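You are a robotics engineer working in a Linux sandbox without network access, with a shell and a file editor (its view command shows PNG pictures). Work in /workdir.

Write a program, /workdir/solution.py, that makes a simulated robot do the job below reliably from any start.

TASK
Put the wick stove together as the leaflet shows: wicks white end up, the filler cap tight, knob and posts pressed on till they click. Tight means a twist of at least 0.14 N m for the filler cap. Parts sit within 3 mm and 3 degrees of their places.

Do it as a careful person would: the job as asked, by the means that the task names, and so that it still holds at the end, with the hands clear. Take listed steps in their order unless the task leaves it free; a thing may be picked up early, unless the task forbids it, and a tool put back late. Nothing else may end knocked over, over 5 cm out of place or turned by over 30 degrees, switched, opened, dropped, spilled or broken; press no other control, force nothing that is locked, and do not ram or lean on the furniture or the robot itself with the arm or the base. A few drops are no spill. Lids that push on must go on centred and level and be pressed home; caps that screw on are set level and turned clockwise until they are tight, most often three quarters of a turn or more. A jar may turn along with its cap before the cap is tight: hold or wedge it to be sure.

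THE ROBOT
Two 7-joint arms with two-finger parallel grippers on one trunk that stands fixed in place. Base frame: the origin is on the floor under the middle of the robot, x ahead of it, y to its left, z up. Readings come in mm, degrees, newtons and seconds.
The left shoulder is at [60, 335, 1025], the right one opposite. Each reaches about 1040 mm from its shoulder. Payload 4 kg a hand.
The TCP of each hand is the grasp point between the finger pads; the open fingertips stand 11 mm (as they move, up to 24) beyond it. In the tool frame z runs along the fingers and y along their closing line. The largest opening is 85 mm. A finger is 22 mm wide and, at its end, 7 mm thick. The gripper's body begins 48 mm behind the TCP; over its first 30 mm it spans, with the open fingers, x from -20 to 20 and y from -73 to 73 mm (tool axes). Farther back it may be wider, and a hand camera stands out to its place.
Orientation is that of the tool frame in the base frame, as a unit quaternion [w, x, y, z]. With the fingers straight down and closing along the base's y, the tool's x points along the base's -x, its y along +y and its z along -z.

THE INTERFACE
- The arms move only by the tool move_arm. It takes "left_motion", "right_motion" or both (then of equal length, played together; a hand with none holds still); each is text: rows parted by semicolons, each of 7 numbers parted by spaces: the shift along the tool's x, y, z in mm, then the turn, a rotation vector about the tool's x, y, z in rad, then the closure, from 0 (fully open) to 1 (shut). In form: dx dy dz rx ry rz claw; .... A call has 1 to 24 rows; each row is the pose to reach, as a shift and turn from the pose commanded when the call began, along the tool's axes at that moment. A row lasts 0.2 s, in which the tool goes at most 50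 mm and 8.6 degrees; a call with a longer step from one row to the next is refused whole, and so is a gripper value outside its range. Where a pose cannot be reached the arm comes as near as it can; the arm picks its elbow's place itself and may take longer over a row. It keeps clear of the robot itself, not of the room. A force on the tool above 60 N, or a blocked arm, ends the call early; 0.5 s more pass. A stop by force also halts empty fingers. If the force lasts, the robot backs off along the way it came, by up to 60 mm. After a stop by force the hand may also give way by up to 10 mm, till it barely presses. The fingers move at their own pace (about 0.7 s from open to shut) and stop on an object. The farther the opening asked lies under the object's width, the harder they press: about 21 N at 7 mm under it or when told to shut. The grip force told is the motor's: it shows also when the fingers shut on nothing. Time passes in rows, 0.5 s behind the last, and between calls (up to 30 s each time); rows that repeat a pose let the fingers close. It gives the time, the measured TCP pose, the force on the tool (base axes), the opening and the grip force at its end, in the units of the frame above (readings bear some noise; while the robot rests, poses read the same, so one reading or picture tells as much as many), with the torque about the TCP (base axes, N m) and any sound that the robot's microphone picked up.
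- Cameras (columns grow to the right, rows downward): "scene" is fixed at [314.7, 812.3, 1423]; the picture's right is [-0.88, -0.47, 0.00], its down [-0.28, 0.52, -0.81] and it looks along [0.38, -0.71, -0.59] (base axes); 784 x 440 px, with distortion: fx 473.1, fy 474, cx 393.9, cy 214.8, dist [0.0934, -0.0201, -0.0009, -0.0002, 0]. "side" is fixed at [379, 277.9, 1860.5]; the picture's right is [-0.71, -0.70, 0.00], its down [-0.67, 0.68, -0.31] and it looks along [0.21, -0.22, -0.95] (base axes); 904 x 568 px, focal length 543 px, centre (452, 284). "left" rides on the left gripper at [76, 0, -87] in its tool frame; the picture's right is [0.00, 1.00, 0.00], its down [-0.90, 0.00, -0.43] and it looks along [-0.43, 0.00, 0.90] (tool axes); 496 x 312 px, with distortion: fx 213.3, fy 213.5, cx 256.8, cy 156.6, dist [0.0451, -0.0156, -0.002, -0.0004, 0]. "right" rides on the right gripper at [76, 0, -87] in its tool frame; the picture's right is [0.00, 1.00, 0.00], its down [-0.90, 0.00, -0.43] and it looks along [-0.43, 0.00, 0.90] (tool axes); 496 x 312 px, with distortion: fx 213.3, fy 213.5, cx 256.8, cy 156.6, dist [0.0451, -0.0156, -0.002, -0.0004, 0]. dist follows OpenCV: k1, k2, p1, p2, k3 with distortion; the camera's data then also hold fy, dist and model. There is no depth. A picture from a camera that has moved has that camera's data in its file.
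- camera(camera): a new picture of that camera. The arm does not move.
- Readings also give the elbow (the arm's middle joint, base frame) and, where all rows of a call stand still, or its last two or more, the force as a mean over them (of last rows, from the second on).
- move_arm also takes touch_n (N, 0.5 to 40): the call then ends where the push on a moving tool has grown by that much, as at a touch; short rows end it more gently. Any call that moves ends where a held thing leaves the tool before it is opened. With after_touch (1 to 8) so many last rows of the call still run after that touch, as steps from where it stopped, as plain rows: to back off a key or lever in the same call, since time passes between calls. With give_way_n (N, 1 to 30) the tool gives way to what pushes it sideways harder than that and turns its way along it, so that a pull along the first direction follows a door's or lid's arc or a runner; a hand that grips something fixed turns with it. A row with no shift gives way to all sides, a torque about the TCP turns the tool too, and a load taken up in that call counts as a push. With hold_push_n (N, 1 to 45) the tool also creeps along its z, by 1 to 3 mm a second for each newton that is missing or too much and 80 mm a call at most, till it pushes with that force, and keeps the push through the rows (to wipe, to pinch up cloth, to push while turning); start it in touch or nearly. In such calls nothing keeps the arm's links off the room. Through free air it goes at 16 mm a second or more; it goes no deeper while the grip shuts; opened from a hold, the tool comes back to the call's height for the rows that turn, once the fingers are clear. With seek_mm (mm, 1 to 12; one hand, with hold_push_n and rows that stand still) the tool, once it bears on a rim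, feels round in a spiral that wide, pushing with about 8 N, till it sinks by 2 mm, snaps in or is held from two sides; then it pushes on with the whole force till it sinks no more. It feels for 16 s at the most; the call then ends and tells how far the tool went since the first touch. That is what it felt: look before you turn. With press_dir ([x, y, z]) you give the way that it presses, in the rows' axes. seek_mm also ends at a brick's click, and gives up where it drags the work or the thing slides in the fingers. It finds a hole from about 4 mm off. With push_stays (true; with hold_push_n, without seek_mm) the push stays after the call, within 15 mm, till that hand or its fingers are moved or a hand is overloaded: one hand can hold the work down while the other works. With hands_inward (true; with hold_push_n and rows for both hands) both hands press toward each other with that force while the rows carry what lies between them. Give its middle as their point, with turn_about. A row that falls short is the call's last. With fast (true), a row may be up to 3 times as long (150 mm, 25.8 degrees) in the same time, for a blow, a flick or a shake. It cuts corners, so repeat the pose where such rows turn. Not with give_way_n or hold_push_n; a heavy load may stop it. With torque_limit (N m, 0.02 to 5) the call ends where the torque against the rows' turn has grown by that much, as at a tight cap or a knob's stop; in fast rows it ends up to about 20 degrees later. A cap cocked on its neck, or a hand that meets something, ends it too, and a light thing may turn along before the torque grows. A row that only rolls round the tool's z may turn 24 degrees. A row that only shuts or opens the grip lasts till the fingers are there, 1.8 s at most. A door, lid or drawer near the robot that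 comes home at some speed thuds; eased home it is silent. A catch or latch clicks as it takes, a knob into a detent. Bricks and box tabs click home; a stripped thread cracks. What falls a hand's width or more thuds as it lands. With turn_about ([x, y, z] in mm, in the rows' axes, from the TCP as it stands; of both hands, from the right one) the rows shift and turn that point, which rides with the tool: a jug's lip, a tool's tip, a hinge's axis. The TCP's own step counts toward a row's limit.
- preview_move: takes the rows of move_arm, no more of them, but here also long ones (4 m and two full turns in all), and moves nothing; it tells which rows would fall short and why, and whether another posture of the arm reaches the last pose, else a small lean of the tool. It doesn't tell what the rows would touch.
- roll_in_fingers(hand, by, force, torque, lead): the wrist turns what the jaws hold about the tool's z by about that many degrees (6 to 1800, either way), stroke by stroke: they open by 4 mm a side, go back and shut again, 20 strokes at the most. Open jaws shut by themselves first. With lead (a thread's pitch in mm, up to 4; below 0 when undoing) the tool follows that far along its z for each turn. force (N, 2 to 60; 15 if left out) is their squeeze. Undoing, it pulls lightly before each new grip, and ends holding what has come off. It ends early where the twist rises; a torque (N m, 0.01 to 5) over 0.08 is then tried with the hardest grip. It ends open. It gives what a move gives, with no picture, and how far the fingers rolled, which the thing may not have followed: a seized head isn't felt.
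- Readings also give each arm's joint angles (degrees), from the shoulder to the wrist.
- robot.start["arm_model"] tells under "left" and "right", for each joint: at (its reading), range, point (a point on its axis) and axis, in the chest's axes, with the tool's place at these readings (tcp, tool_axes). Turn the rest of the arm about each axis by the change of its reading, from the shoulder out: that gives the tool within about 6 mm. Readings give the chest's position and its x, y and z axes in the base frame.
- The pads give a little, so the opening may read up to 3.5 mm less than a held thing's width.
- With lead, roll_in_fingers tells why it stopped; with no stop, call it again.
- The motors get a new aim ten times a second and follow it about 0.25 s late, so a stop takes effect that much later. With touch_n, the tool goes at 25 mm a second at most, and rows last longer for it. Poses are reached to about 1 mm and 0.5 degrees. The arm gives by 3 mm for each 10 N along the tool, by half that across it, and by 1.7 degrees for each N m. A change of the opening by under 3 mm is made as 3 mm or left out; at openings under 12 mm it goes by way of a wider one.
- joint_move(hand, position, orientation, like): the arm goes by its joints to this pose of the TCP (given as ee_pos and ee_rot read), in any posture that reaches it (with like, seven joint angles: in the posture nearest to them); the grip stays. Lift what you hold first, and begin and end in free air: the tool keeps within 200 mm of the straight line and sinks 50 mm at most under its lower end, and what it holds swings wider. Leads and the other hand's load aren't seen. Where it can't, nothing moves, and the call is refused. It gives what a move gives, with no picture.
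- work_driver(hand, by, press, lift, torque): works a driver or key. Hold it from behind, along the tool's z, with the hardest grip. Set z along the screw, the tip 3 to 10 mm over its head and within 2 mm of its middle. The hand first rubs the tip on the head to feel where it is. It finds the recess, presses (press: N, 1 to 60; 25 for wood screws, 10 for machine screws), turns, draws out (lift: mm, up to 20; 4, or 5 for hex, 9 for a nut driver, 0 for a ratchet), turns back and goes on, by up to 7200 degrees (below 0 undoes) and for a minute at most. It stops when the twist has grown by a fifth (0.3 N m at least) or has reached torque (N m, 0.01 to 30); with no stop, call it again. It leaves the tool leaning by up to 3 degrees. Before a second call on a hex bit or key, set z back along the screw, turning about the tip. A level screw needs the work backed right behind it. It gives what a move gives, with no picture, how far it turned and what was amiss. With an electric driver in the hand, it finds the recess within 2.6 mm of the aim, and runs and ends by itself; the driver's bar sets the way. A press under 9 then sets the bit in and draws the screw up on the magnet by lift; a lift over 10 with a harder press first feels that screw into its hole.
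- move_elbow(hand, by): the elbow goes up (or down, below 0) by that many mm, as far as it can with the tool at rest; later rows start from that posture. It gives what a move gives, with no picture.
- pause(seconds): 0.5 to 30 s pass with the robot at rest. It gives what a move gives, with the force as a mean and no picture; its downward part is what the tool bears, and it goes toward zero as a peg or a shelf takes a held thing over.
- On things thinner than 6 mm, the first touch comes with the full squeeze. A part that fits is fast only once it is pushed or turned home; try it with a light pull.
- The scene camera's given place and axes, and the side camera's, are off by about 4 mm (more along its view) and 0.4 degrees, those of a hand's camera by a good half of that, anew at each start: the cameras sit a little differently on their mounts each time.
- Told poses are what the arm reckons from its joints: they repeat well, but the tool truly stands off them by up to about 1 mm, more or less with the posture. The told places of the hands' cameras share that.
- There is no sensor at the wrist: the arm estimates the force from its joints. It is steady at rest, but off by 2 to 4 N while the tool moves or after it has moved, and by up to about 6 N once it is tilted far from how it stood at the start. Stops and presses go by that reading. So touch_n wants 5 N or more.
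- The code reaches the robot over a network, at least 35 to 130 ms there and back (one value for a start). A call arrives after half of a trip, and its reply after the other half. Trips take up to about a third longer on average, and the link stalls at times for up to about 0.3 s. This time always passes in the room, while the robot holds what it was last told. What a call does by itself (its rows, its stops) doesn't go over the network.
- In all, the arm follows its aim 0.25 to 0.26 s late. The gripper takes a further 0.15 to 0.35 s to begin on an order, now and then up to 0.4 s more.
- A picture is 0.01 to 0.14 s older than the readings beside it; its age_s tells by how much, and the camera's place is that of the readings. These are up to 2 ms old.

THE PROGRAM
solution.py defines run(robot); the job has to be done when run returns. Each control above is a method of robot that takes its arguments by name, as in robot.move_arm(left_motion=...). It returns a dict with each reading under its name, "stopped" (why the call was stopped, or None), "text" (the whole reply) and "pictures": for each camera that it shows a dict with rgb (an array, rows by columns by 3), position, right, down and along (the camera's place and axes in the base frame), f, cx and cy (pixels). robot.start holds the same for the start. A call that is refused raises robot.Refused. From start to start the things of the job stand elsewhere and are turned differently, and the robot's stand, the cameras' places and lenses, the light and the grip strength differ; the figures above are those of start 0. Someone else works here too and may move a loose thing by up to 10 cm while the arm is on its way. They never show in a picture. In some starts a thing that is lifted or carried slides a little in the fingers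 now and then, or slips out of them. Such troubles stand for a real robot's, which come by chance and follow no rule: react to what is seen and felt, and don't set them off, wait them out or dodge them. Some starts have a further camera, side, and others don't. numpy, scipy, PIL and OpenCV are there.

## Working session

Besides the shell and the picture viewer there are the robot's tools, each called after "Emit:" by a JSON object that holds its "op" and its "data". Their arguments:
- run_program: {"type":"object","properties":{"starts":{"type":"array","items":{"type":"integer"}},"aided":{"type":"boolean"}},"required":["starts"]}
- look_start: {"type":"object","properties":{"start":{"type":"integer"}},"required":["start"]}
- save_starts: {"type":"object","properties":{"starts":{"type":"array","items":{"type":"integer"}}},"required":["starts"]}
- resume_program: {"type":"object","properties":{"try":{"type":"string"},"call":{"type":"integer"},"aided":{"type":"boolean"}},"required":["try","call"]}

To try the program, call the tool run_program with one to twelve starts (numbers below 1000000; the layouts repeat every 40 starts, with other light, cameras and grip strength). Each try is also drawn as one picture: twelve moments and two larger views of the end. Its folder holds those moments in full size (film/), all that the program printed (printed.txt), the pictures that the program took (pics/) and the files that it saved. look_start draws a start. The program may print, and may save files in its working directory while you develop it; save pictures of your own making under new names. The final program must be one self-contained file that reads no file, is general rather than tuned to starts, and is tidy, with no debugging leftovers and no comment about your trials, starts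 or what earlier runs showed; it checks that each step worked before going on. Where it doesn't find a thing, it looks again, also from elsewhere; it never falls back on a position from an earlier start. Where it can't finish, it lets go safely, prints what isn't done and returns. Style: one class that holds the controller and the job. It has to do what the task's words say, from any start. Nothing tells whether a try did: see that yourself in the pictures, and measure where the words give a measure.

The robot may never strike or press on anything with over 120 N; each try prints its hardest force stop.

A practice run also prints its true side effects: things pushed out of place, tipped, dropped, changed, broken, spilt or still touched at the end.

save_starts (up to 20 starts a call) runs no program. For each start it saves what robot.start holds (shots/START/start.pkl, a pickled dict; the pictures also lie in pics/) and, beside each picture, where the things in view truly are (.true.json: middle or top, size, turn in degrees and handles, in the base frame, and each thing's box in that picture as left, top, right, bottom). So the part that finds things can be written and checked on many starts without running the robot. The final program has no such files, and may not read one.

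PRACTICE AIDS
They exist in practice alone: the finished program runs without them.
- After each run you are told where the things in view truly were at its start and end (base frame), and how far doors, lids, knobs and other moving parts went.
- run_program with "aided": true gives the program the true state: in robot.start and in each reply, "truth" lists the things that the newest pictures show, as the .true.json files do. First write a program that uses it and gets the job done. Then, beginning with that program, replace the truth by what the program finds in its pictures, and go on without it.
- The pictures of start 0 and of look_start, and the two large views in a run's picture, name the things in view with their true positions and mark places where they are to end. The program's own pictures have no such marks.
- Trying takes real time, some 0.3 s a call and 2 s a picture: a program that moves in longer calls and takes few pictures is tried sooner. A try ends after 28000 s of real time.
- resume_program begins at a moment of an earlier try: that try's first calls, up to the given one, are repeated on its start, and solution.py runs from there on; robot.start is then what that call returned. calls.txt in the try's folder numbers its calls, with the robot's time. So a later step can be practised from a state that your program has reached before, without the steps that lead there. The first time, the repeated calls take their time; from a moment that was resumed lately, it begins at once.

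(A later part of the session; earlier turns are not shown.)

```bash
cd /workdir; cat src/g_job.py | sed -n 420,561p; cat h_dev.py; cat rv.py; cat ed.py
```

```text
        costs = [effort(arm, swept, HOVER).max(1) + crowding(gaps) - gaps / 10 + 0.3 * arm.parked for arm in self.arms]
        which, index = np.unravel_index(np.argmin(costs), np.shape(costs))
        if np.isinf(costs[which][index]):
            raise Trouble("it is out of reach")
        return self.arms[which], tools[index]

    def press_from_above(self, part):
        """Press a part home with the fingertips on its shoulder."""
        pin = 6 * part.shape.rod
        arm, tool = self.upright_tool(part, part.shape.clicks + 3, pin)
        self.travel(arm, shift(z=HOVER) @ tool, pin and 24)
        self.go(arm, tool, 4, self.TOUCH)
        self.set_fingers(arm, 0)
        self.go(arm, shift(z=-9) @ tool, 1.3, self.TOUCH)
        part.fast = self.press(arm)
        self.go(arm, shift(z=8) @ tool)
        self.set_fingers(arm, pin and 24)
        self.go(arm, shift(z=HOVER) @ tool)
        if not part.fast:
            raise Trouble("it doesn't click")

    def tighten(self, cap):
        """Screw the cap down in short strokes, which keep the fingers off the burner, till it twice stands the twist."""
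        seat = self.stove.pose @ shift(*NECK, 90)
        cap.pose = seat
        arm, tool = self.upright_tool(cap, -2, 30, 65)
        self.travel(arm, shift(z=HOVER) @ tool, 42)
        tool = self.register(self.look(arm)) @ tool
        self.go(arm, shift(z=HOVER - 10) @ tool)
        if self.go(arm, tool, 4, self.TOUCH):
            raise Trouble("the fingers met something on their way")
        stops = 0
        for _ in range(32):
            self.reading = self.robot.roll_in_fingers(hand=arm.name, by=60, force=20, torque=self.TIGHT, lead=2)
            stops = stops + 1 if self.reading["stopped"] else 0
            self.set_fingers(arm, 39)
            self.go(arm, tool)
            if stops == 3:
                break
        self.go(arm, shift(z=HOVER) @ tool)
        if stops < 3:
            raise Trouble("it doesn't come tight")
        cap.pose = shift(z=-6) @ seat
        self.confirm(cap, arm)

    def empty_hands(self):
        """Set back whatever a hand still holds."""
        for arm in self.arms:
            if arm.load:
                try:
                    self.set_down(arm, arm.load.home)
                except Trouble:
                    if arm.load:
                        self.release(arm)

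    def withdraw(self):
        try:
            self.empty_hands()
            for arm in self.arms:
                self.park(arm)
        except (Trouble, self.robot.Refused) as trouble:
            print(f"A hand is not clear: {trouble}.")

    # -------------------------------------------------------------- moving

    def tool(self, arm):
        pose = shift(*self.reading[f"{arm.name}_ee_pos"])
        pose[:3, :3] = Rotation.from_quat(np.roll(self.reading[f"{arm.name}_ee_rot"], -1)).as_matrix()
        return pose

    def width(self, arm):
        return self.reading[f"{arm.name}_grip_width"]

    def call(self, arm, steps, **options):
        """One call of move_arm, with steps from where the tool is. Notices when the load is gone."""
        rows = np.c_[steps[:, :3, 3], np.radians(rotation_vector(steps)), np.full(len(steps), 1 - arm.opening / OPEN)]
        text = "; ".join(" ".join(f"{value:.4f}" for value in row) for row in rows)
        self.reading = self.robot.move_arm(**{f"{arm.name}_motion": text}, **options)
        arm.parked, stopped = False, self.reading["stopped"] or ""
        if arm.load:
            arm.load.part.pose = self.tool(arm) @ arm.load.hold
            if "left the tool" in stopped or not self.holds(arm, arm.load.grip):
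                arm.load.part.lost, arm.load = True, None
                raise Missing("it slipped out of the fingers")
        return stopped

    def follow(self, arm, tools, touch=None):
        """Pass through tool poses and come to rest. Tells whether a touch of that many N ended the move."""
        for first in range(0, len(tools), 23):
            part = tools[first:first + 23]
            stopped = self.call(arm, inv(self.tool(arm)) @ np.r_[part, part[-1:]], **({"touch_n": touch} if touch else {}))
            if touch and "as much as was asked" in stopped:
                return True
            if stopped or norm((self.tool(arm) - part[-1])[:3, 3]) > 12 + (touch or 0) / 2:
                raise Trouble("the arm didn't get there")
        return False

    def go(self, arm, goal, step=35, touch=None):
        return self.follow(arm, interpolate(arm, [self.tool(arm), goal], step), touch)

    def set_fingers(self, arm, opening):
        arm.opening = opening
        self.call(arm, np.array([np.eye(4)] * 2))

    def travel(self, arm, goal, opening=None):
        """Rise, cross over everything, and come down with care. Loose parts may have been moved to anywhere."""
        for other in self.arms:
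            if other is not arm:
                self.park(other)
        load = arm.load
        opening = self.width(arm) if opening is None else opening
        known = self.others(load and load.part)
        floor = max([top(thing) for thing in self.loose() if not (thing.shape.rod or thing.lost)]
                    + [self.stove.pose[2, 3] + thing.shape.height * thing.lost for thing in self.things])
        points = apply(load.hold, load.part.shape.points) if load else np.zeros((0, 3))
        route = plan_route(arm, self.tool(arm), goal, max(opening, self.width(arm)), points, known, floor, 16 if load else 30)
        if route[0, 2, 3] > self.tool(arm)[2, 3] + 1:
            self.go(arm, route[0], 20 if load else 35)
        arm.opening = arm.opening if load else opening
        self.follow(arm, interpolate(arm, [self.tool(arm), *route[1:]], 35))
        if route[-1, 2, 3] > goal[2, 3] + 1 and self.go(arm, goal, 20, 10):
            raise Trouble("the hand met something on its way")

    @staticmethod
    def resting_pose(arm):
        return shift(380, 480 * arm.side, 1080) @ turn(z=180) @ DOWN

    def park(self, arm):
        if not arm.parked:
            self.travel(arm, self.resting_pose(arm), OPEN)
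            self.rest(arm)

    def rest(self, arm, tool=None):
        """Go by the joints, through free air, to a posture with the elbow up and the wrist unwound."""
        arm.parked, tool = tool is None, self.resting_pose(arm) if tool is None else tool
        orientation = np.roll(Rotation.from_matrix(tool[:3, :3]).as_quat(), 1)
        self.reading = self.robot.joint_move(hand=arm.name, position=tool[:3, 3].tolist(), orientation=orientation.tolist(),
                                             like=[0, 10, 0, 90, 0, 80, 0])


def run(robot):
    StoveAssembly(robot).run()


# ================================================================== development wrapper
import pickle, time, traceback
np.set_printoptions(precision=1, suppress=True, linewidth=250)
_N = {'stove wick': 'wick', 'wick knob': 'knob', 'support post': 'post'}
def _truth(r):
    t = r.get('truth') or []
    return t['things'] if isinstance(t, dict) else t
class _Proxy:
    def __init__(s, robot, dev): s._r, s._d, s.start, s.Refused, s.n = robot, dev, robot.start, robot.Refused, 0
    def __getattr__(s, name):
        def f(**k):
            s.n += 1
            try: r = getattr(s._r, name)(**k)
            except s.Refused as e: s._d.note('REFUSED', name, e); raise
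            if name == 'camera': s._d.truth = _truth(r); s._d.npic += 1; return r
            h = k.get('hand') or ('left' if 'left_motion' in k else 'right')
            extra = [l[:170].replace('the force on the tool changed by as much as was asked', 'TOUCH').split('; the commanded')[0] for l in r['text'].split('\n') if not l.startswith(('t:', 'left_', 'right_', 'chest', 'left joints', 'right joints'))]
            s._d.calls.write(f"{s.n} t{r['t']} {name[:5]} {h[0]} n{k.get(h+'_motion','').count(';')+1} {({a:b for a,b in k.items() if 'motion' not in a and a not in ('hand','position','orientation','like')} or '')} p{r[h+'_ee_pos']} F{r[h+'_contact_force']} w{r[h+'_grip_width']} f{r[h+'_finger_force']} J{np.round(r[h+'_joint angles']).astype(int).tolist()} {extra or ''}\n")
            odd = [e for e in extra if 'TOUCH' not in e and not e.startswith(('fingers rolled', 'strokes'))]
            if odd: s._d.note('   !', odd)
            return r
        return f
class Dev(StoveAssembly):
    def __init__(s, robot):
        s.log, s.calls, s.truth, s.npic, s.rec, s.stack = open('log.txt', 'w', 1), open('moves.txt', 'w', 1), [], 0, [], []
        super().__init__(_Proxy(robot, s))
    def note(s, *a):
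        print(f"{s.robot.n}/{s.npic}", *a, file=s.log); print('#', *a, file=s.calls)
    def err(s, t):
        c = [u for u in s.truth if _N.get(u['name'], u['name']) == t.name]
        if not c: return ''
        P = apply(t.pose, t.shape.points); m = (P.min(0) + P.max(0)) / 2; u = min(c, key=lambda u: norm(m - u['centre']))
        return f"err{m-u['centre']} T{angle(t.pose[:3,2],UP):.0f}/{u['tilt']}"
    def state(s): return [(t.name, t.pose, t.seated, t.lost) for t in s.things]
    def shoot(s, arm):
        sh = super().shoot(arm); L = arm.load
        s.rec.append(dict(k=s.npic, why=tuple(s.stack), hand=arm.name, tool=sh.tool, opening=sh.opening, things=s.state(), truth=s.truth, load=L and (L.part.name, L.hold, L.grip), part=[t is getattr(s, 'cur', None) for t in s.things + [getattr(s, 'cur', None)]].index(True)))
        return sh
def _wrap(name, after):
    def f(s, *a, **k):
        s.stack.append(name); t0 = time.process_time()
        if name in ('bring', 'locate'): s.cur = a[0]
        try: r = getattr(StoveAssembly, name)(s, *a, **k)
        except Trouble as e:
            if not getattr(e, 'told', 0): s.note('TROUBLE', '>'.join(s.stack), e, _last); e.told = 1
            raise
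        finally: s.stack.pop()
        m = after and after(s, r, *a)
        if m: s.note(' ' * len(s.stack) + name, m + (f' cpu{time.process_time()-t0:.0f}' if time.process_time() - t0 > 6 else ''))
        return r
    setattr(Dev, name, f)
_last = {'ev': 0}
def _spy(name):
    g = globals()[name]
    def f(*a, **k):
        r = g(*a, **k)
        if name == 'search': _last['s'] = round(float(r[1]), 2)
        elif np.ndim(r) == 0: _last['ev'] = round(float(r), 2)
        return r
    globals()[name] = f
_spy('search'); _spy('presence')
def _m(M, at): return f"{apply(M,at[None])[0]-at}r{rotation_vector(M)}"
_wrap('take_stock', lambda s, r: f"S{s.stove.pose[:3,3]} yaw{rotation_vector(s.stove.pose)[2]:.1f} " )
_wrap('locate', lambda s, r, p: f"{p.name} {middle(p)-s.stove.pose[:3,3]} T{angle(p.pose[:3,2],UP):.0f} {_last} {s.err(p)}")
_wrap('plan', lambda s, p, t, *a: 'lay_aside' not in s.stack and (f"{t.name} none" if not p else f"{t.name} {p.arm.name} c{p.cost:.1f} w{p.grip.width}/{p.opening} pitch{angle(p.grasp[:3,2],-UP):.0f} at{p.grasp[:3,3]} drop{p.drop}"))
_wrap('pick', lambda s, r, p, pl: f"ev{_last['ev']} moved{(p.pose-pl.pose)[:3,3]} w{s.width(pl.arm)} f{s.reading[pl.arm.name+'_finger_force']} {s.err(p)}")
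def _sight(s, arm):
    h = arm.load.hold; s.stack.append('sight'); M = StoveAssembly.sight(s, arm); s.stack.pop(); p = arm.load.part
    s.note(f"   sight hold{_m(arm.load.hold@inv(h),h[:3,3])} {s.err(p)}"); return M
Dev.sight = _sight
_wrap('register', lambda s, M, v: s.stack[-1] == 'insert' and f"{_m(M,s.cur.pose[:3,3])} {s.err(s.cur)}")
def _go(s, arm, goal, step=35, touch=None):
    r = StoveAssembly.go(s, arm, goal, step, touch)
    if step == 1.3 and s.stack[-1] == 'insert': s.note(f"   tap {r} z{s.cur.pose[2,3]-s.stove.pose[2,3]:.1f} F{s.reading[arm.name+'_contact_force']}")
    return r
Dev.go = _go
_wrap('insert', None)
_wrap('press', lambda s, r, arm: f"{r} F{s.reading[arm.name+'_contact_force']}")
_wrap('confirm', lambda s, r, p, arm: f"ev{_last['ev']} misfit{min(misfit(p.shape,p.pose,s.stove.pose@st.seat) for st in s.open_steps(p.name)):.2f} {s.err(p)}")
_wrap('find_in_holes', lambda s, r, *a: f"{r} {_last}")
for _n in ('survey', 'bring', 'secure', 'look_closely', 'travel', 'park', 'release', 'empty_hands', 'update_others'): _wrap(_n, None)
for _n in ('tighten', 'press_from_above', 'lay_aside'): _wrap(_n, lambda s, r, *a: 'done')
def run(robot):
    s = Dev(robot); t0 = time.time()
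    try: s.run()
    except Exception: s.note(traceback.format_exc()); print(traceback.format_exc()[-600:])
    s.note(f"END t{s.reading['t']} real{time.time()-t0:.0f} cpu{time.process_time():.0f}")
    pickle.dump(dict(rec=s.rec, mount={a.name: a.mount for a in s.arms}, white={a.name: a.white for a in s.arms}, things=s.state()), open('rec.pkl', 'wb'))
from dev import *
import json,os
from PIL import Image
class Run:
    def __init__(s,tag):
        s.dir=sorted(glob.glob(f'runs/{tag}')+glob.glob(f'runs/{tag}_*'))[0]; s.d=pickle.load(open(s.dir+'/rec.pkl','rb'))
        s.files=[f for f in sorted(glob.glob(s.dir+'/pics/*.png'),key=lambda f:int(os.path.basename(f).split('_')[0])) if not os.path.basename(f).startswith('000_')]
        s.rec={r['k']:r for r in s.d['rec']}; s.cache={}
    def pic(s,k):
        f=s.files[k-1]; p=json.load(open(f[:-4]+'.json')); p['rgb']=np.array(Image.open(f).convert('RGB')); return p
    def view(s,k):
        if k not in s.cache:
            r=s.rec[k]; v=make_view(s.pic(k),r['tool']@s.d['mount'][r['hand']],r['tool'],r['opening']); v.white=s.d['white'][r['hand']]; s.cache[k]=v
        return s.cache[k]
    def things(s,k):
        out=[]
        for n,p,seated,lost in s.rec[k]['things']:
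            t=make_thing(n,p); t.seated,t.lost=seated,lost; out.append(t)
        return out
    def part(s,k): return s.things(k)[s.rec[k]['part']]
    def true(s,k,t):
        c=[u for u in s.rec[k]['truth'] if NAME.get(u['name'],u['name'])==t.name]
        return min(c,key=lambda u:norm(middle(t)-u['centre'])) if c else None
    def crop(s,k,w=90,size=260,over=True,X=None):
        t=s.part(k); return label(show(s.view(k),[(t.shape,t.pose)]*over,middle(t) if X is None else X,w,size),f"{k} {s.rec[k]['why'][-1]}")
def sheet(ims,n=6,f='v/a.png'):
    ims=list(ims); ims+=[ims[0]*0]*(-len(ims)%n); cv2.imwrite(f,np.vstack([np.hstack(ims[i:i+n]) for i in range(0,len(ims),n)]))
"""helpers to edit the sources"""
import re
def sub(f,a,b,n=1):
    p='/workdir/'+(f if '.' in f else [x for x in __import__('glob').glob('src/*.py',root_dir='/workdir') if x.startswith('src/'+f)][0]); s=open(p).read()
    assert s.count(a)>=1,('missing',a[:60]); assert n==0 or s.count(a)==n,('count',s.count(a),a[:60])
    open(p,'w').write(s.replace(a,b))
def redef(f,name,new):
    """replace a function or method (with what follows up to the next def at the same or lower indent)"""
    p='/workdir/'+[x for x in __import__('glob').glob('src/*.py',root_dir='/workdir') if x.startswith('src/'+f)][0]; s=open(p).read()
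    m=re.search(r'^( *)(@[\w()=]+\n *)?def '+name+r'\(',s,re.M); ind=len(m.group(1)); lines=s[m.start():].split('\n'); k=2 if m.group(2) else 1
    while k<len(lines) and (not lines[k].strip() or len(lines[k])-len(lines[k].lstrip())>ind): k+=1
    while not lines[k-1].strip(): k-=1
    old='\n'.join(lines[:k]); rest=s[m.start()+len(old):]
    if not new: rest=rest.lstrip('\n')
    open(p,'w').write(s[:m.start()]+new.strip('\n')+rest)
```

```bash
cd /workdir; cat src/a_geo.py src/b_models.py src/c_robot.py
```

```text
"""Put the wick stove together with two arms and their hand cameras.

Every thing is a rigid model made of tubes and boxes. The same models serve to
find the things in the pictures and to keep the hands clear of them. Lengths
are in mm, angles in degrees, and a pose is a 4 x 4 matrix in the base frame.
"""
from functools import lru_cache
from itertools import combinations, product
from types import SimpleNamespace as Record

import cv2
import numpy as np
from numpy.linalg import inv, norm
from scipy import ndimage
from scipy.spatial.transform import Rotation


# ------------------------------------------------------------------ poses

def shift(x=0, y=0, z=0):
    """Pure translation(s); the arguments broadcast."""
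    v = np.stack(np.broadcast_arrays(x, y, z), -1)
    pose = np.tile(np.eye(4), v.shape[:-1] + (1, 1))
    pose[..., :3, 3] = v
    return pose


def turn(x=0, y=0, z=0):
    """Pure rotation(s) by a rotation vector; the arguments broadcast."""
    v = np.stack(np.broadcast_arrays(x, y, z), -1).astype(float)
    pose = np.tile(np.eye(4), v.shape[:-1] + (1, 1))
    matrices = Rotation.from_rotvec(v.reshape(-1, 3), degrees=True).as_matrix()
    pose[..., :3, :3] = matrices.reshape(v.shape[:-1] + (3, 3))
    return pose


def apply(pose, points):
    return points @ np.swapaxes(pose[..., :3, :3], -1, -2) + pose[..., None, :3, 3]


def unit(v):
    return v / (norm(v, axis=-1, keepdims=True) + 1e-9)


def angle(a, b):
    return np.degrees(np.arccos(np.clip((unit(a) * unit(b)).sum(-1), -1, 1)))


def rotation_vector(pose):
    return Rotation.from_matrix(pose[..., :3, :3]).as_rotvec(degrees=True)


def swing(a, b):
    """The shortest rotation(s) from direction a to direction b."""
    v = unit(np.cross(a, b) + [1e-7, 0, 0]) * angle(a, b)[..., None]
    return turn(*np.moveaxis(v, -1, 0))


def polar(radius, degrees):
    return radius * np.cos(np.radians(degrees)), radius * np.sin(np.radians(degrees))


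def grid(*axes):
    return np.stack(np.meshgrid(*axes, indexing="ij"), -1).reshape(-1, len(axes))


def span(low, high, step):
    return np.linspace(low, high, int(np.ceil((high - low) / step)) + 1)


def directions(step):
    """Unit vectors all round, about `step` degrees apart, with straight up, level and straight down among them."""
    return np.array([(*polar(across, a), up) for up, across in zip(*polar(1, np.arange(0, 181, step)))
                     for a in np.linspace(0, 360, max(1, round(360 * across / step)), endpoint=False)])


UP = np.array([0, 0, 1.0])
DOWN = turn(y=180)      # the tool with its fingers straight down


# ------------------------------------------------------------------ solids

def tube(outer, low, high, inner=0, at=(0, 0), colour=None):
    return Record(round=True, inner=inner, outer=outer, low=low, high=high,
                  pose=shift(*at), back=shift(-at[0], -at[1]), colour=colour)


def box(xs, ys, zs, yaw=0, colour=None):
    low, high = np.sort([xs, ys, zs], axis=1).T
    return Record(round=False, low=low, high=high, pose=turn(z=yaw), back=turn(z=-yaw), colour=colour)


def skin(solid, step, inset=False):
    """Points all over a solid's surface, about `step` apart, or just under it."""
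    cut = inset * np.minimum(2, (solid.high - solid.low) / 3)
    low, high = solid.low + cut, solid.high - cut
    if solid.round:
        outer = solid.outer - inset * min(2, (solid.outer - solid.inner) / 2)
        rings = [(r, z) for r in span(solid.inner, outer, step) for z in span(low, high, step)
                 if r == outer or z in (low, high)]
        points = np.array([(*polar(r, a), z) for r, z in rings
                           for a in np.arange(0, 360, 360 / np.ceil(1 + 6.3 * r / step))])
    else:
        points = grid(*(span(a, b, step) for a, b in zip(low, high)))
        points = points[((points == low) | (points == high)).any(1)]
    return apply(solid.pose, points)


def distance(solid, points):
    """Signed distance of points from a solid."""
    x, y, z = apply(solid.back, points).T
    if solid.round:
        r = np.hypot(x, y)
        radial = np.maximum(r - solid.outer, solid.inner - r) if solid.inner else r - solid.outer
        out = np.array([radial, np.maximum(solid.low - z, z - solid.high)])
    else:
        out = np.array([np.maximum(a - v, v - b) for v, a, b in zip((x, y, z), solid.low, solid.high)])
    return norm(np.maximum(out, 0), axis=0) + np.minimum(out.max(0), 0)


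def hides(solid, points, eye, slack=0.4):
    """Whether a solid lies between points and the eye."""
    p = apply(solid.back, points)
    d = apply(solid.back, eye) - p + 1e-9
    axes = slice(2, 3) if solid.round else slice(0, 3)
    t0, t1 = ((face - p[..., axes]) / d[..., axes] for face in (solid.low + slack, solid.high - slack))
    enter, leave = np.minimum(t0, t1).max(-1).clip(0), np.maximum(t0, t1).min(-1).clip(None, 1)
    if not solid.round:
        return enter < leave
    nearest = np.clip(-(p[..., 0] * d[..., 0] + p[..., 1] * d[..., 1]) / (d[..., 0] ** 2 + d[..., 1] ** 2),
                      enter, leave)
    r = [np.hypot(p[..., 0] + t * d[..., 0], p[..., 1] + t * d[..., 1]) for t in (nearest, enter, leave)]
    return (enter < leave) & (r[0] < solid.outer - slack) & (np.maximum(r[1], r[2]) > solid.inner + slack)


def separation(things, points, horizon=70):
    """Signed distance of points from the nearest of some things, up to the horizon."""
    flat = points.reshape(-1, 3)
    gaps = np.full(len(flat), float(horizon))
    low, high = flat.min(0, initial=np.inf), flat.max(0, initial=-np.inf)
    for thing in things:
        centre, reach = middle(thing), thing.shape.radius + horizon
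        if norm(centre - centre.clip(low, high)) < reach:
            near = ((flat - centre) ** 2).sum(1) < reach ** 2
            local = apply(inv(thing.pose), flat[near])
            gaps[near] = np.min([gaps[near]] + [distance(solid, local) for solid in thing.shape.solids], axis=0)
    return gaps.reshape(points.shape[:-1])


def middle(thing):
    return apply(thing.pose, thing.shape.middle[None])[0]


def bottom(thing):
    return apply(thing.pose, thing.shape.points)[:, 2].min()


def top(thing):
    return apply(thing.pose, thing.shape.points)[:, 2].max()


# ------------------------------------------------------------------ the things of the job

def ring(radius, z, at=(0, 0)):
    """Points on a level circle, each with the step to the next."""
    count = 2 * int(7 + 0.35 * radius)
    x, y = polar(radius, np.linspace(0, 360, count, endpoint=False))
    return np.c_[at[0] + x, at[1] + y, z + 0 * x, 2 * np.pi / count * np.c_[-y, x, 0 * x]]


def line(start, end, step=6, pose=np.eye(4)):
    """Points on a straight edge, each with the step to the next."""
    start, end = apply(pose, np.array([start, end], float))
    count = int(2 + norm(end - start) / step)
    along = (np.arange(count)[:, None] + 0.5) / count
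    return np.c_[start + along * (end - start), np.tile((end - start) / count, (count, 1))]


def frame(x, y, z):
    """The edges of a level rectangle with half sides x and y."""
    corners = [(x, y, z), (-x, y, z), (-x, -y, z), (x, -y, z)]
    return [line(corners[k - 1], corners[k]) for k in range(4)]


def model(solids, edges, spin=0, level=False, reversible=False, rod=False, cell=4, clicks=0, sinks=0, drops=(0,), **facts):
    """A rigid thing. The sides of its coloured tubes count as edges, too.

    spin: the turn after which it looks the same (0 if round); level: it can only stand level;
    reversible: its two ends are alike; cell: the step in which it is searched for.
    """
    points = np.concatenate([skin(s, 2 * cell) for s in solids])
    middle = (points.min(0) + points.max(0)) / 2
    spots = np.concatenate([skin(s, cell, inset=True) for s in solids if s.colour == solids[0].colour or rod])
    spots = np.random.default_rng(0).permutation(spots)[:16 * cell - 20]
    return Record(solids=solids, edges=np.concatenate(edges), points=points, spots=spots, colour=solids[0].colour, middle=middle,
                  radius=norm(points - middle, axis=1).max(), height=points[:, 2].max(),
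                  spin=spin, level=level, reversible=reversible, rod=rod, cell=cell, clicks=clicks, sinks=sinks,
                  drops=drops, **facts)


def grip(width, low, high, anchors, depth, x=0, y=0, yaw=0, release=None):
    """A line on a part, from height low to high, that the pads may take: at an anchor, `depth` behind their tips."""
    return Record(width=width, low=low, high=high, anchors=anchors, depth=depth, x=x, y=y, yaw=yaw,
                  release=release or width + 8)


BOARD_THICKNESS = 12
BURNER = 106.7      # height of the burner's floor over the board
TANK = 62           # height at which wicks and posts rest
NECK, SPINDLE = (-48, 83), (-48, -83)
WICK_HOLES = [polar(38, 22.5 + 45 * k) for k in range(8)]
SOCKETS = [polar(90, a) for a in (60, 180, 300)]
STANDS = {"wick": grid([20, -20], [-54, -18, 18, 54]), "post": grid([0], [40, 0, -40])}      # in the two blocks

# Ranges of log(red / green), log(blue / green) and log(brightness), relative to the board.
COLOURS = {
    "wood": ((0.13, 0.21), (-0.24, -0.12), (-1.0, -0.25)),
    "green": ((-0.8, -0.12), (-0.2, 0.05), (-1.8, -0.3)),
    "red": ((0.55, 1.5), (-0.2, 0.2), (-1.8, -0.2)),
    "brass": ((-0.1, 0.35), (-0.9, -0.4), (-1.0, 0.4)),
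    "iron": ((-0.07, 0.04), (0.07, 0.2), (-2.2, -0.75)),
    "cotton": ((-0.03, 0.05), (-0.07, 0.05), (-0.55, 0.4)),
    "steel": ((-0.03, 0.1), (-0.14, 0.04), (-2.0, -0.45)),
}

MODELS = {
    "stove": model(
        [tube(116.4, 0, 57, colour="green"), tube(104, 57, TANK + 1), tube(43, TANK, BURNER - 4),
         tube(67.9, BURNER - 4, BURNER), tube(67.9, BURNER, 114.5, 65), tube(25.5, BURNER, 114.5),
         tube(46.6, BURNER, 111.5, 44.5), tube(10.2, TANK, 95.4, at=NECK), tube(6.6, TANK, 87, at=SPINDLE),
         tube(3, 87, 96, at=SPINDLE)] + [tube(10.65, TANK, 77, 6.5, at) for at in SOCKETS],
        [ring(116.4, 57), ring(67.9, 114.5), ring(25, 114.5), ring(8.6, 95.4, NECK), ring(6.6, 87, SPINDLE)]
        + [ring(5.7, BURNER, at) for at in WICK_HOLES] + [ring(r, 77, at) for at in SOCKETS for r in (7.8, 10.65)],
        spin=360, level=True, cell=8),
    "bench": model([box((-225, 135), (-430, 430), (-BOARD_THICKNESS, 0)),
                    box((-250, 500), (-800, 470), (-50, -BOARD_THICKNESS))], frame(1, 1, 0), cell=100),
    "wick block": model([box((-36, 36), (-70, 70), (0, 25), colour="wood")], frame(36, 70, 25) + frame(36, 70, 0),
                        spin=180, level=True),
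    "post block": model([box((-16, 16), (-56, 56), (0, 35), colour="wood")], frame(16, 56, 35) + frame(16, 56, 0),
                        spin=180, level=True),
    "backdrop": model([box((200, 600), (-800, 470), (0, 120)), box((240, 600), (-800, 470), (120, 400))],
                      frame(1, 1, 0), cell=100),
    # entry: how high over its seat a part may first touch; rise: how high it must be to pass over the stove's parts.
    "knob": model(
        [tube(13, 0, 13.5, colour="red"), tube(11, 13.5, 17, colour="red")],
        [ring(13, 0), ring(13, 13.5), ring(11, 17), ring(3.2, 0)],
        grips=[grip(26, 0, 14, [9], 7)], entry=8, rise=20, clicks=17),
    "filler cap": model(
        [tube(15, 0, 16, colour="brass")], [ring(15, 0), ring(14.5, 16), ring(11.5, 0)],
        grips=[grip(30, 0, 16, [9], 7)], entry=5.5, rise=18, sinks=6),
    "wick": model(
        [tube(3.8, 0, 40, colour="steel"), tube(3.8, 40, 64, colour="cotton")], [ring(3.8, z) for z in (0, 40, 64)],
        rod=True, grips=[grip(7.6, 25, 64, [55, 49, 43], 9, release=14)], entry=45, rise=70, drops=(10, 18, 26)),
    "inner chimney": model(
        [tube(29, 0, 85, 27.3, colour="steel")], [ring(r, z) for r in (29, 27.3) for z in (0, 85)],
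        reversible=True, cell=5, grips=[grip(58, 0, 85, [70, 55], 13)], entry=8, rise=28),
    "flame spreader": model(
        [tube(26, 0, 6, colour="iron"), tube(29.6, 6, 8.5, colour="iron"), tube(6, 8.5, 26, colour="iron")],
        [ring(29.6, 8.5), ring(29.6, 6), ring(6, 26), ring(26, 0)],
        grips=[grip(12, 10, 26, [18.5], 8), grip(59, 4, 10, [7], 5)], entry=6, rise=18),
    "outer chimney": model(
        [tube(49, 0, 90, 47.4, colour="steel")], [ring(r, z) for r in (49, 47.4) for z in (0, 90)],
        reversible=True, cell=6, grips=[grip(2, 0, 90, [84], 8, y=48.2, release=8)], entry=8, rise=116),
    "heat shield": model(
        [tube(64, 0, 105, 62.8, colour="green")], [ring(r, z) for r in (64, 62.8) for z in (0, 105)],
        reversible=True, cell=6, grips=[grip(2, 0, 105, [99], 7, y=63.4, release=9)], entry=8, rise=116),
    "post": model(
        [tube(6, 0, 155, colour="steel"), tube(3, 155, 164, colour="steel")], [ring(6, 0), ring(6, 155), ring(3, 162)],
        rod=True, grips=[grip(12, 60, 155, [138, 110, 84], 14)], entry=15, rise=27, clicks=155),
    "pan support": model(
        [tube(103.8, 0, 3, 72.7, colour="iron")]
        + [box((30, 103), (-1.8, 1.8), (3, 20), yaw, colour="iron") for yaw in range(0, 360, 60)],
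        [ring(103.8, 3), ring(72.7, 3)] + [ring(4.2, 3, polar(90, a)) for a in (30, 150, 270)]
        + [line((30, y, z), (72, y, z), 8, turn(z=yaw)) for yaw in range(0, 360, 60) for y in (-1.8, 1.8) for z in (3, 20)],
        spin=120, cell=6, grips=[grip(3.6, 3, 20, [11], 9, x=39, yaw=yaw) for yaw in (0, 60)], entry=9, rise=20),
}


def rack(rod):
    """The model of a block with a rod in each of its stands."""
    block, radius, height = MODELS[f"{rod} block"], MODELS[rod].solids[0].outer, MODELS[rod].height
    return model(block.solids + [tube(radius, block.height, height, at=at, colour="steel") for at in STANDS[rod]],
                 [block.edges] + [ring(radius, height, at)[::2] for at in STANDS[rod]], spin=180, level=True)


MODELS.update({f"{rod} rack": rack(rod) for rod in STANDS})

# The leaflet's steps in their order: a part and its seat on the stove.
STEPS = ([("knob", shift(*SPINDLE, 88)), ("filler cap", shift(*NECK, 90))]
         + [("wick", shift(*hole, TANK)) for hole in WICK_HOLES]
         + [("inner chimney", shift(z=BURNER)), ("flame spreader", shift(z=BURNER + 79)),
            ("outer chimney", shift(z=BURNER)), ("heat shield", shift(z=BURNER))]
         + [("post", shift(*socket, TANK)) for socket in SOCKETS]
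         + [("pan support", shift(z=TANK + 155) @ turn(z=30))])


def make_thing(name, pose):
    """A thing where it stands. `sure`: it was seen there from close by; `lost`: it may be anywhere."""
    return Record(name=name, shape=MODELS[name], pose=pose, views=[], sure=False, lost=False, seated=False, fast=False,
                  decoys=[], setbacks=0)


def misfit(shape, pose, seat):
    """How far a part is off a seat, in units of what is allowed: 3 mm and 3 degrees."""
    error = inv(seat) @ pose
    lean = angle(error[:3, 2] * (np.sign(error[2, 2]) if shape.reversible else 1), UP)
    twist = np.degrees(np.arctan2(error[1, 0], error[0, 0])) if shape.spin else 0
    twist = abs((twist + shape.spin / 2) % (shape.spin or 1) - shape.spin / 2)
    offset = apply(error, shape.middle[None])[0] - shape.middle
    return max(norm(offset - offset[2].clip(-shape.sinks, 0) * UP), lean, twist) / 3


# ------------------------------------------------------------------ the robot

HANDS = ("left", "right")
OPEN = 85.0
UPPER_ARM, FOREARM, WRIST = 420.8, 314.3, 310.0
CAMERA = shift(75.7, 0, -87) @ turn(y=-25.5) @ turn(z=90)      # nominal, in the tool frame


def fingertip(opening):
    """How far the fingertips stand beyond the TCP."""
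    return np.sqrt(57.49 ** 2 - (opening / 2 - 5.7) ** 2) - 33.3


@lru_cache(maxsize=None)
def hand_model(opening):
    """The hand's solids, and points on it with the room that each one needs."""
    h, tip = opening / 2, fingertip(opening)
    fingers, bulk = [], []
    for s in (-1, 1):
        fingers += [box((-11, 11), (s * h, s * (h + 7)), (tip - 8, tip)),
                    box((-11, 11), (s * h, s * (h + 13)), (tip - 38, tip - 6))]
        bulk += [box((-18, 18), (s * (h + 2), s * (h + 32)), (tip - 55, tip - 38)),
                 box((-16, 16), (s * (2 + 0.4 * h), s * (58 + 0.4 * h)), (-90, tip - 55))]
    bulk += [box((-20, 20), (-40, 40), (-100, -48)), box((20, 100), (-15, 15), (-115, -83)),
             box((-56, -30), (-20, 20), (-118, -82)), box((35, 82), (-47, 47), (-166, -138))]
    wrist = grid([0], [0], span(-WRIST, -135, 20))
    groups = [(skin(s, 4.5), 0) for s in fingers] + [(skin(s, 13), 4) for s in bulk] + [(wrist, 54)]
    return Record(fingers=fingers + bulk[:4], points=np.concatenate([p for p, _ in groups]),
                  room=np.concatenate([np.full(len(p), room) for p, room in groups]))


def arm_posture(shoulder, tools):
    """Wrist and elbow of the arm with its elbow up, for tool poses."""
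    wrist = tools[..., :3, 3] - WRIST * tools[..., :3, 2]
    length = norm(wrist - shoulder, axis=-1, keepdims=True)
    out = (wrist - shoulder) / length
    along = (UPPER_ARM ** 2 - FOREARM ** 2 + length ** 2) / (2 * length)
    rise = np.sqrt(np.maximum(UPPER_ARM ** 2 - along ** 2, 0))
    return wrist, shoulder + along * out + rise * unit(UP - out * out[..., 2:])


def strain(shoulder, tools):
    """How awkward tool poses are for the arm: 0 is easy, infinite is out of reach."""
    wrist, elbow = arm_posture(shoulder, tools)
    length, pointing = norm(wrist - shoulder, axis=-1), tools[..., :3, 2]
    bend = angle(wrist - elbow, pointing)
    roll = angle(np.cross(pointing, wrist - elbow), tools[..., :3, 1])
    cost = 0
    for value, easy, limit in ((length, 640, 722), (length, 400, 310), (bend, 92, 112), (bend, 45, 18),
                               (roll, 80, 140), (angle(pointing, -UP), 20, 62)):
        excess = np.maximum((value - easy) / (limit - easy), 0)
        cost = cost + np.where(excess > 1, np.inf, excess ** 2)
    return cost
```

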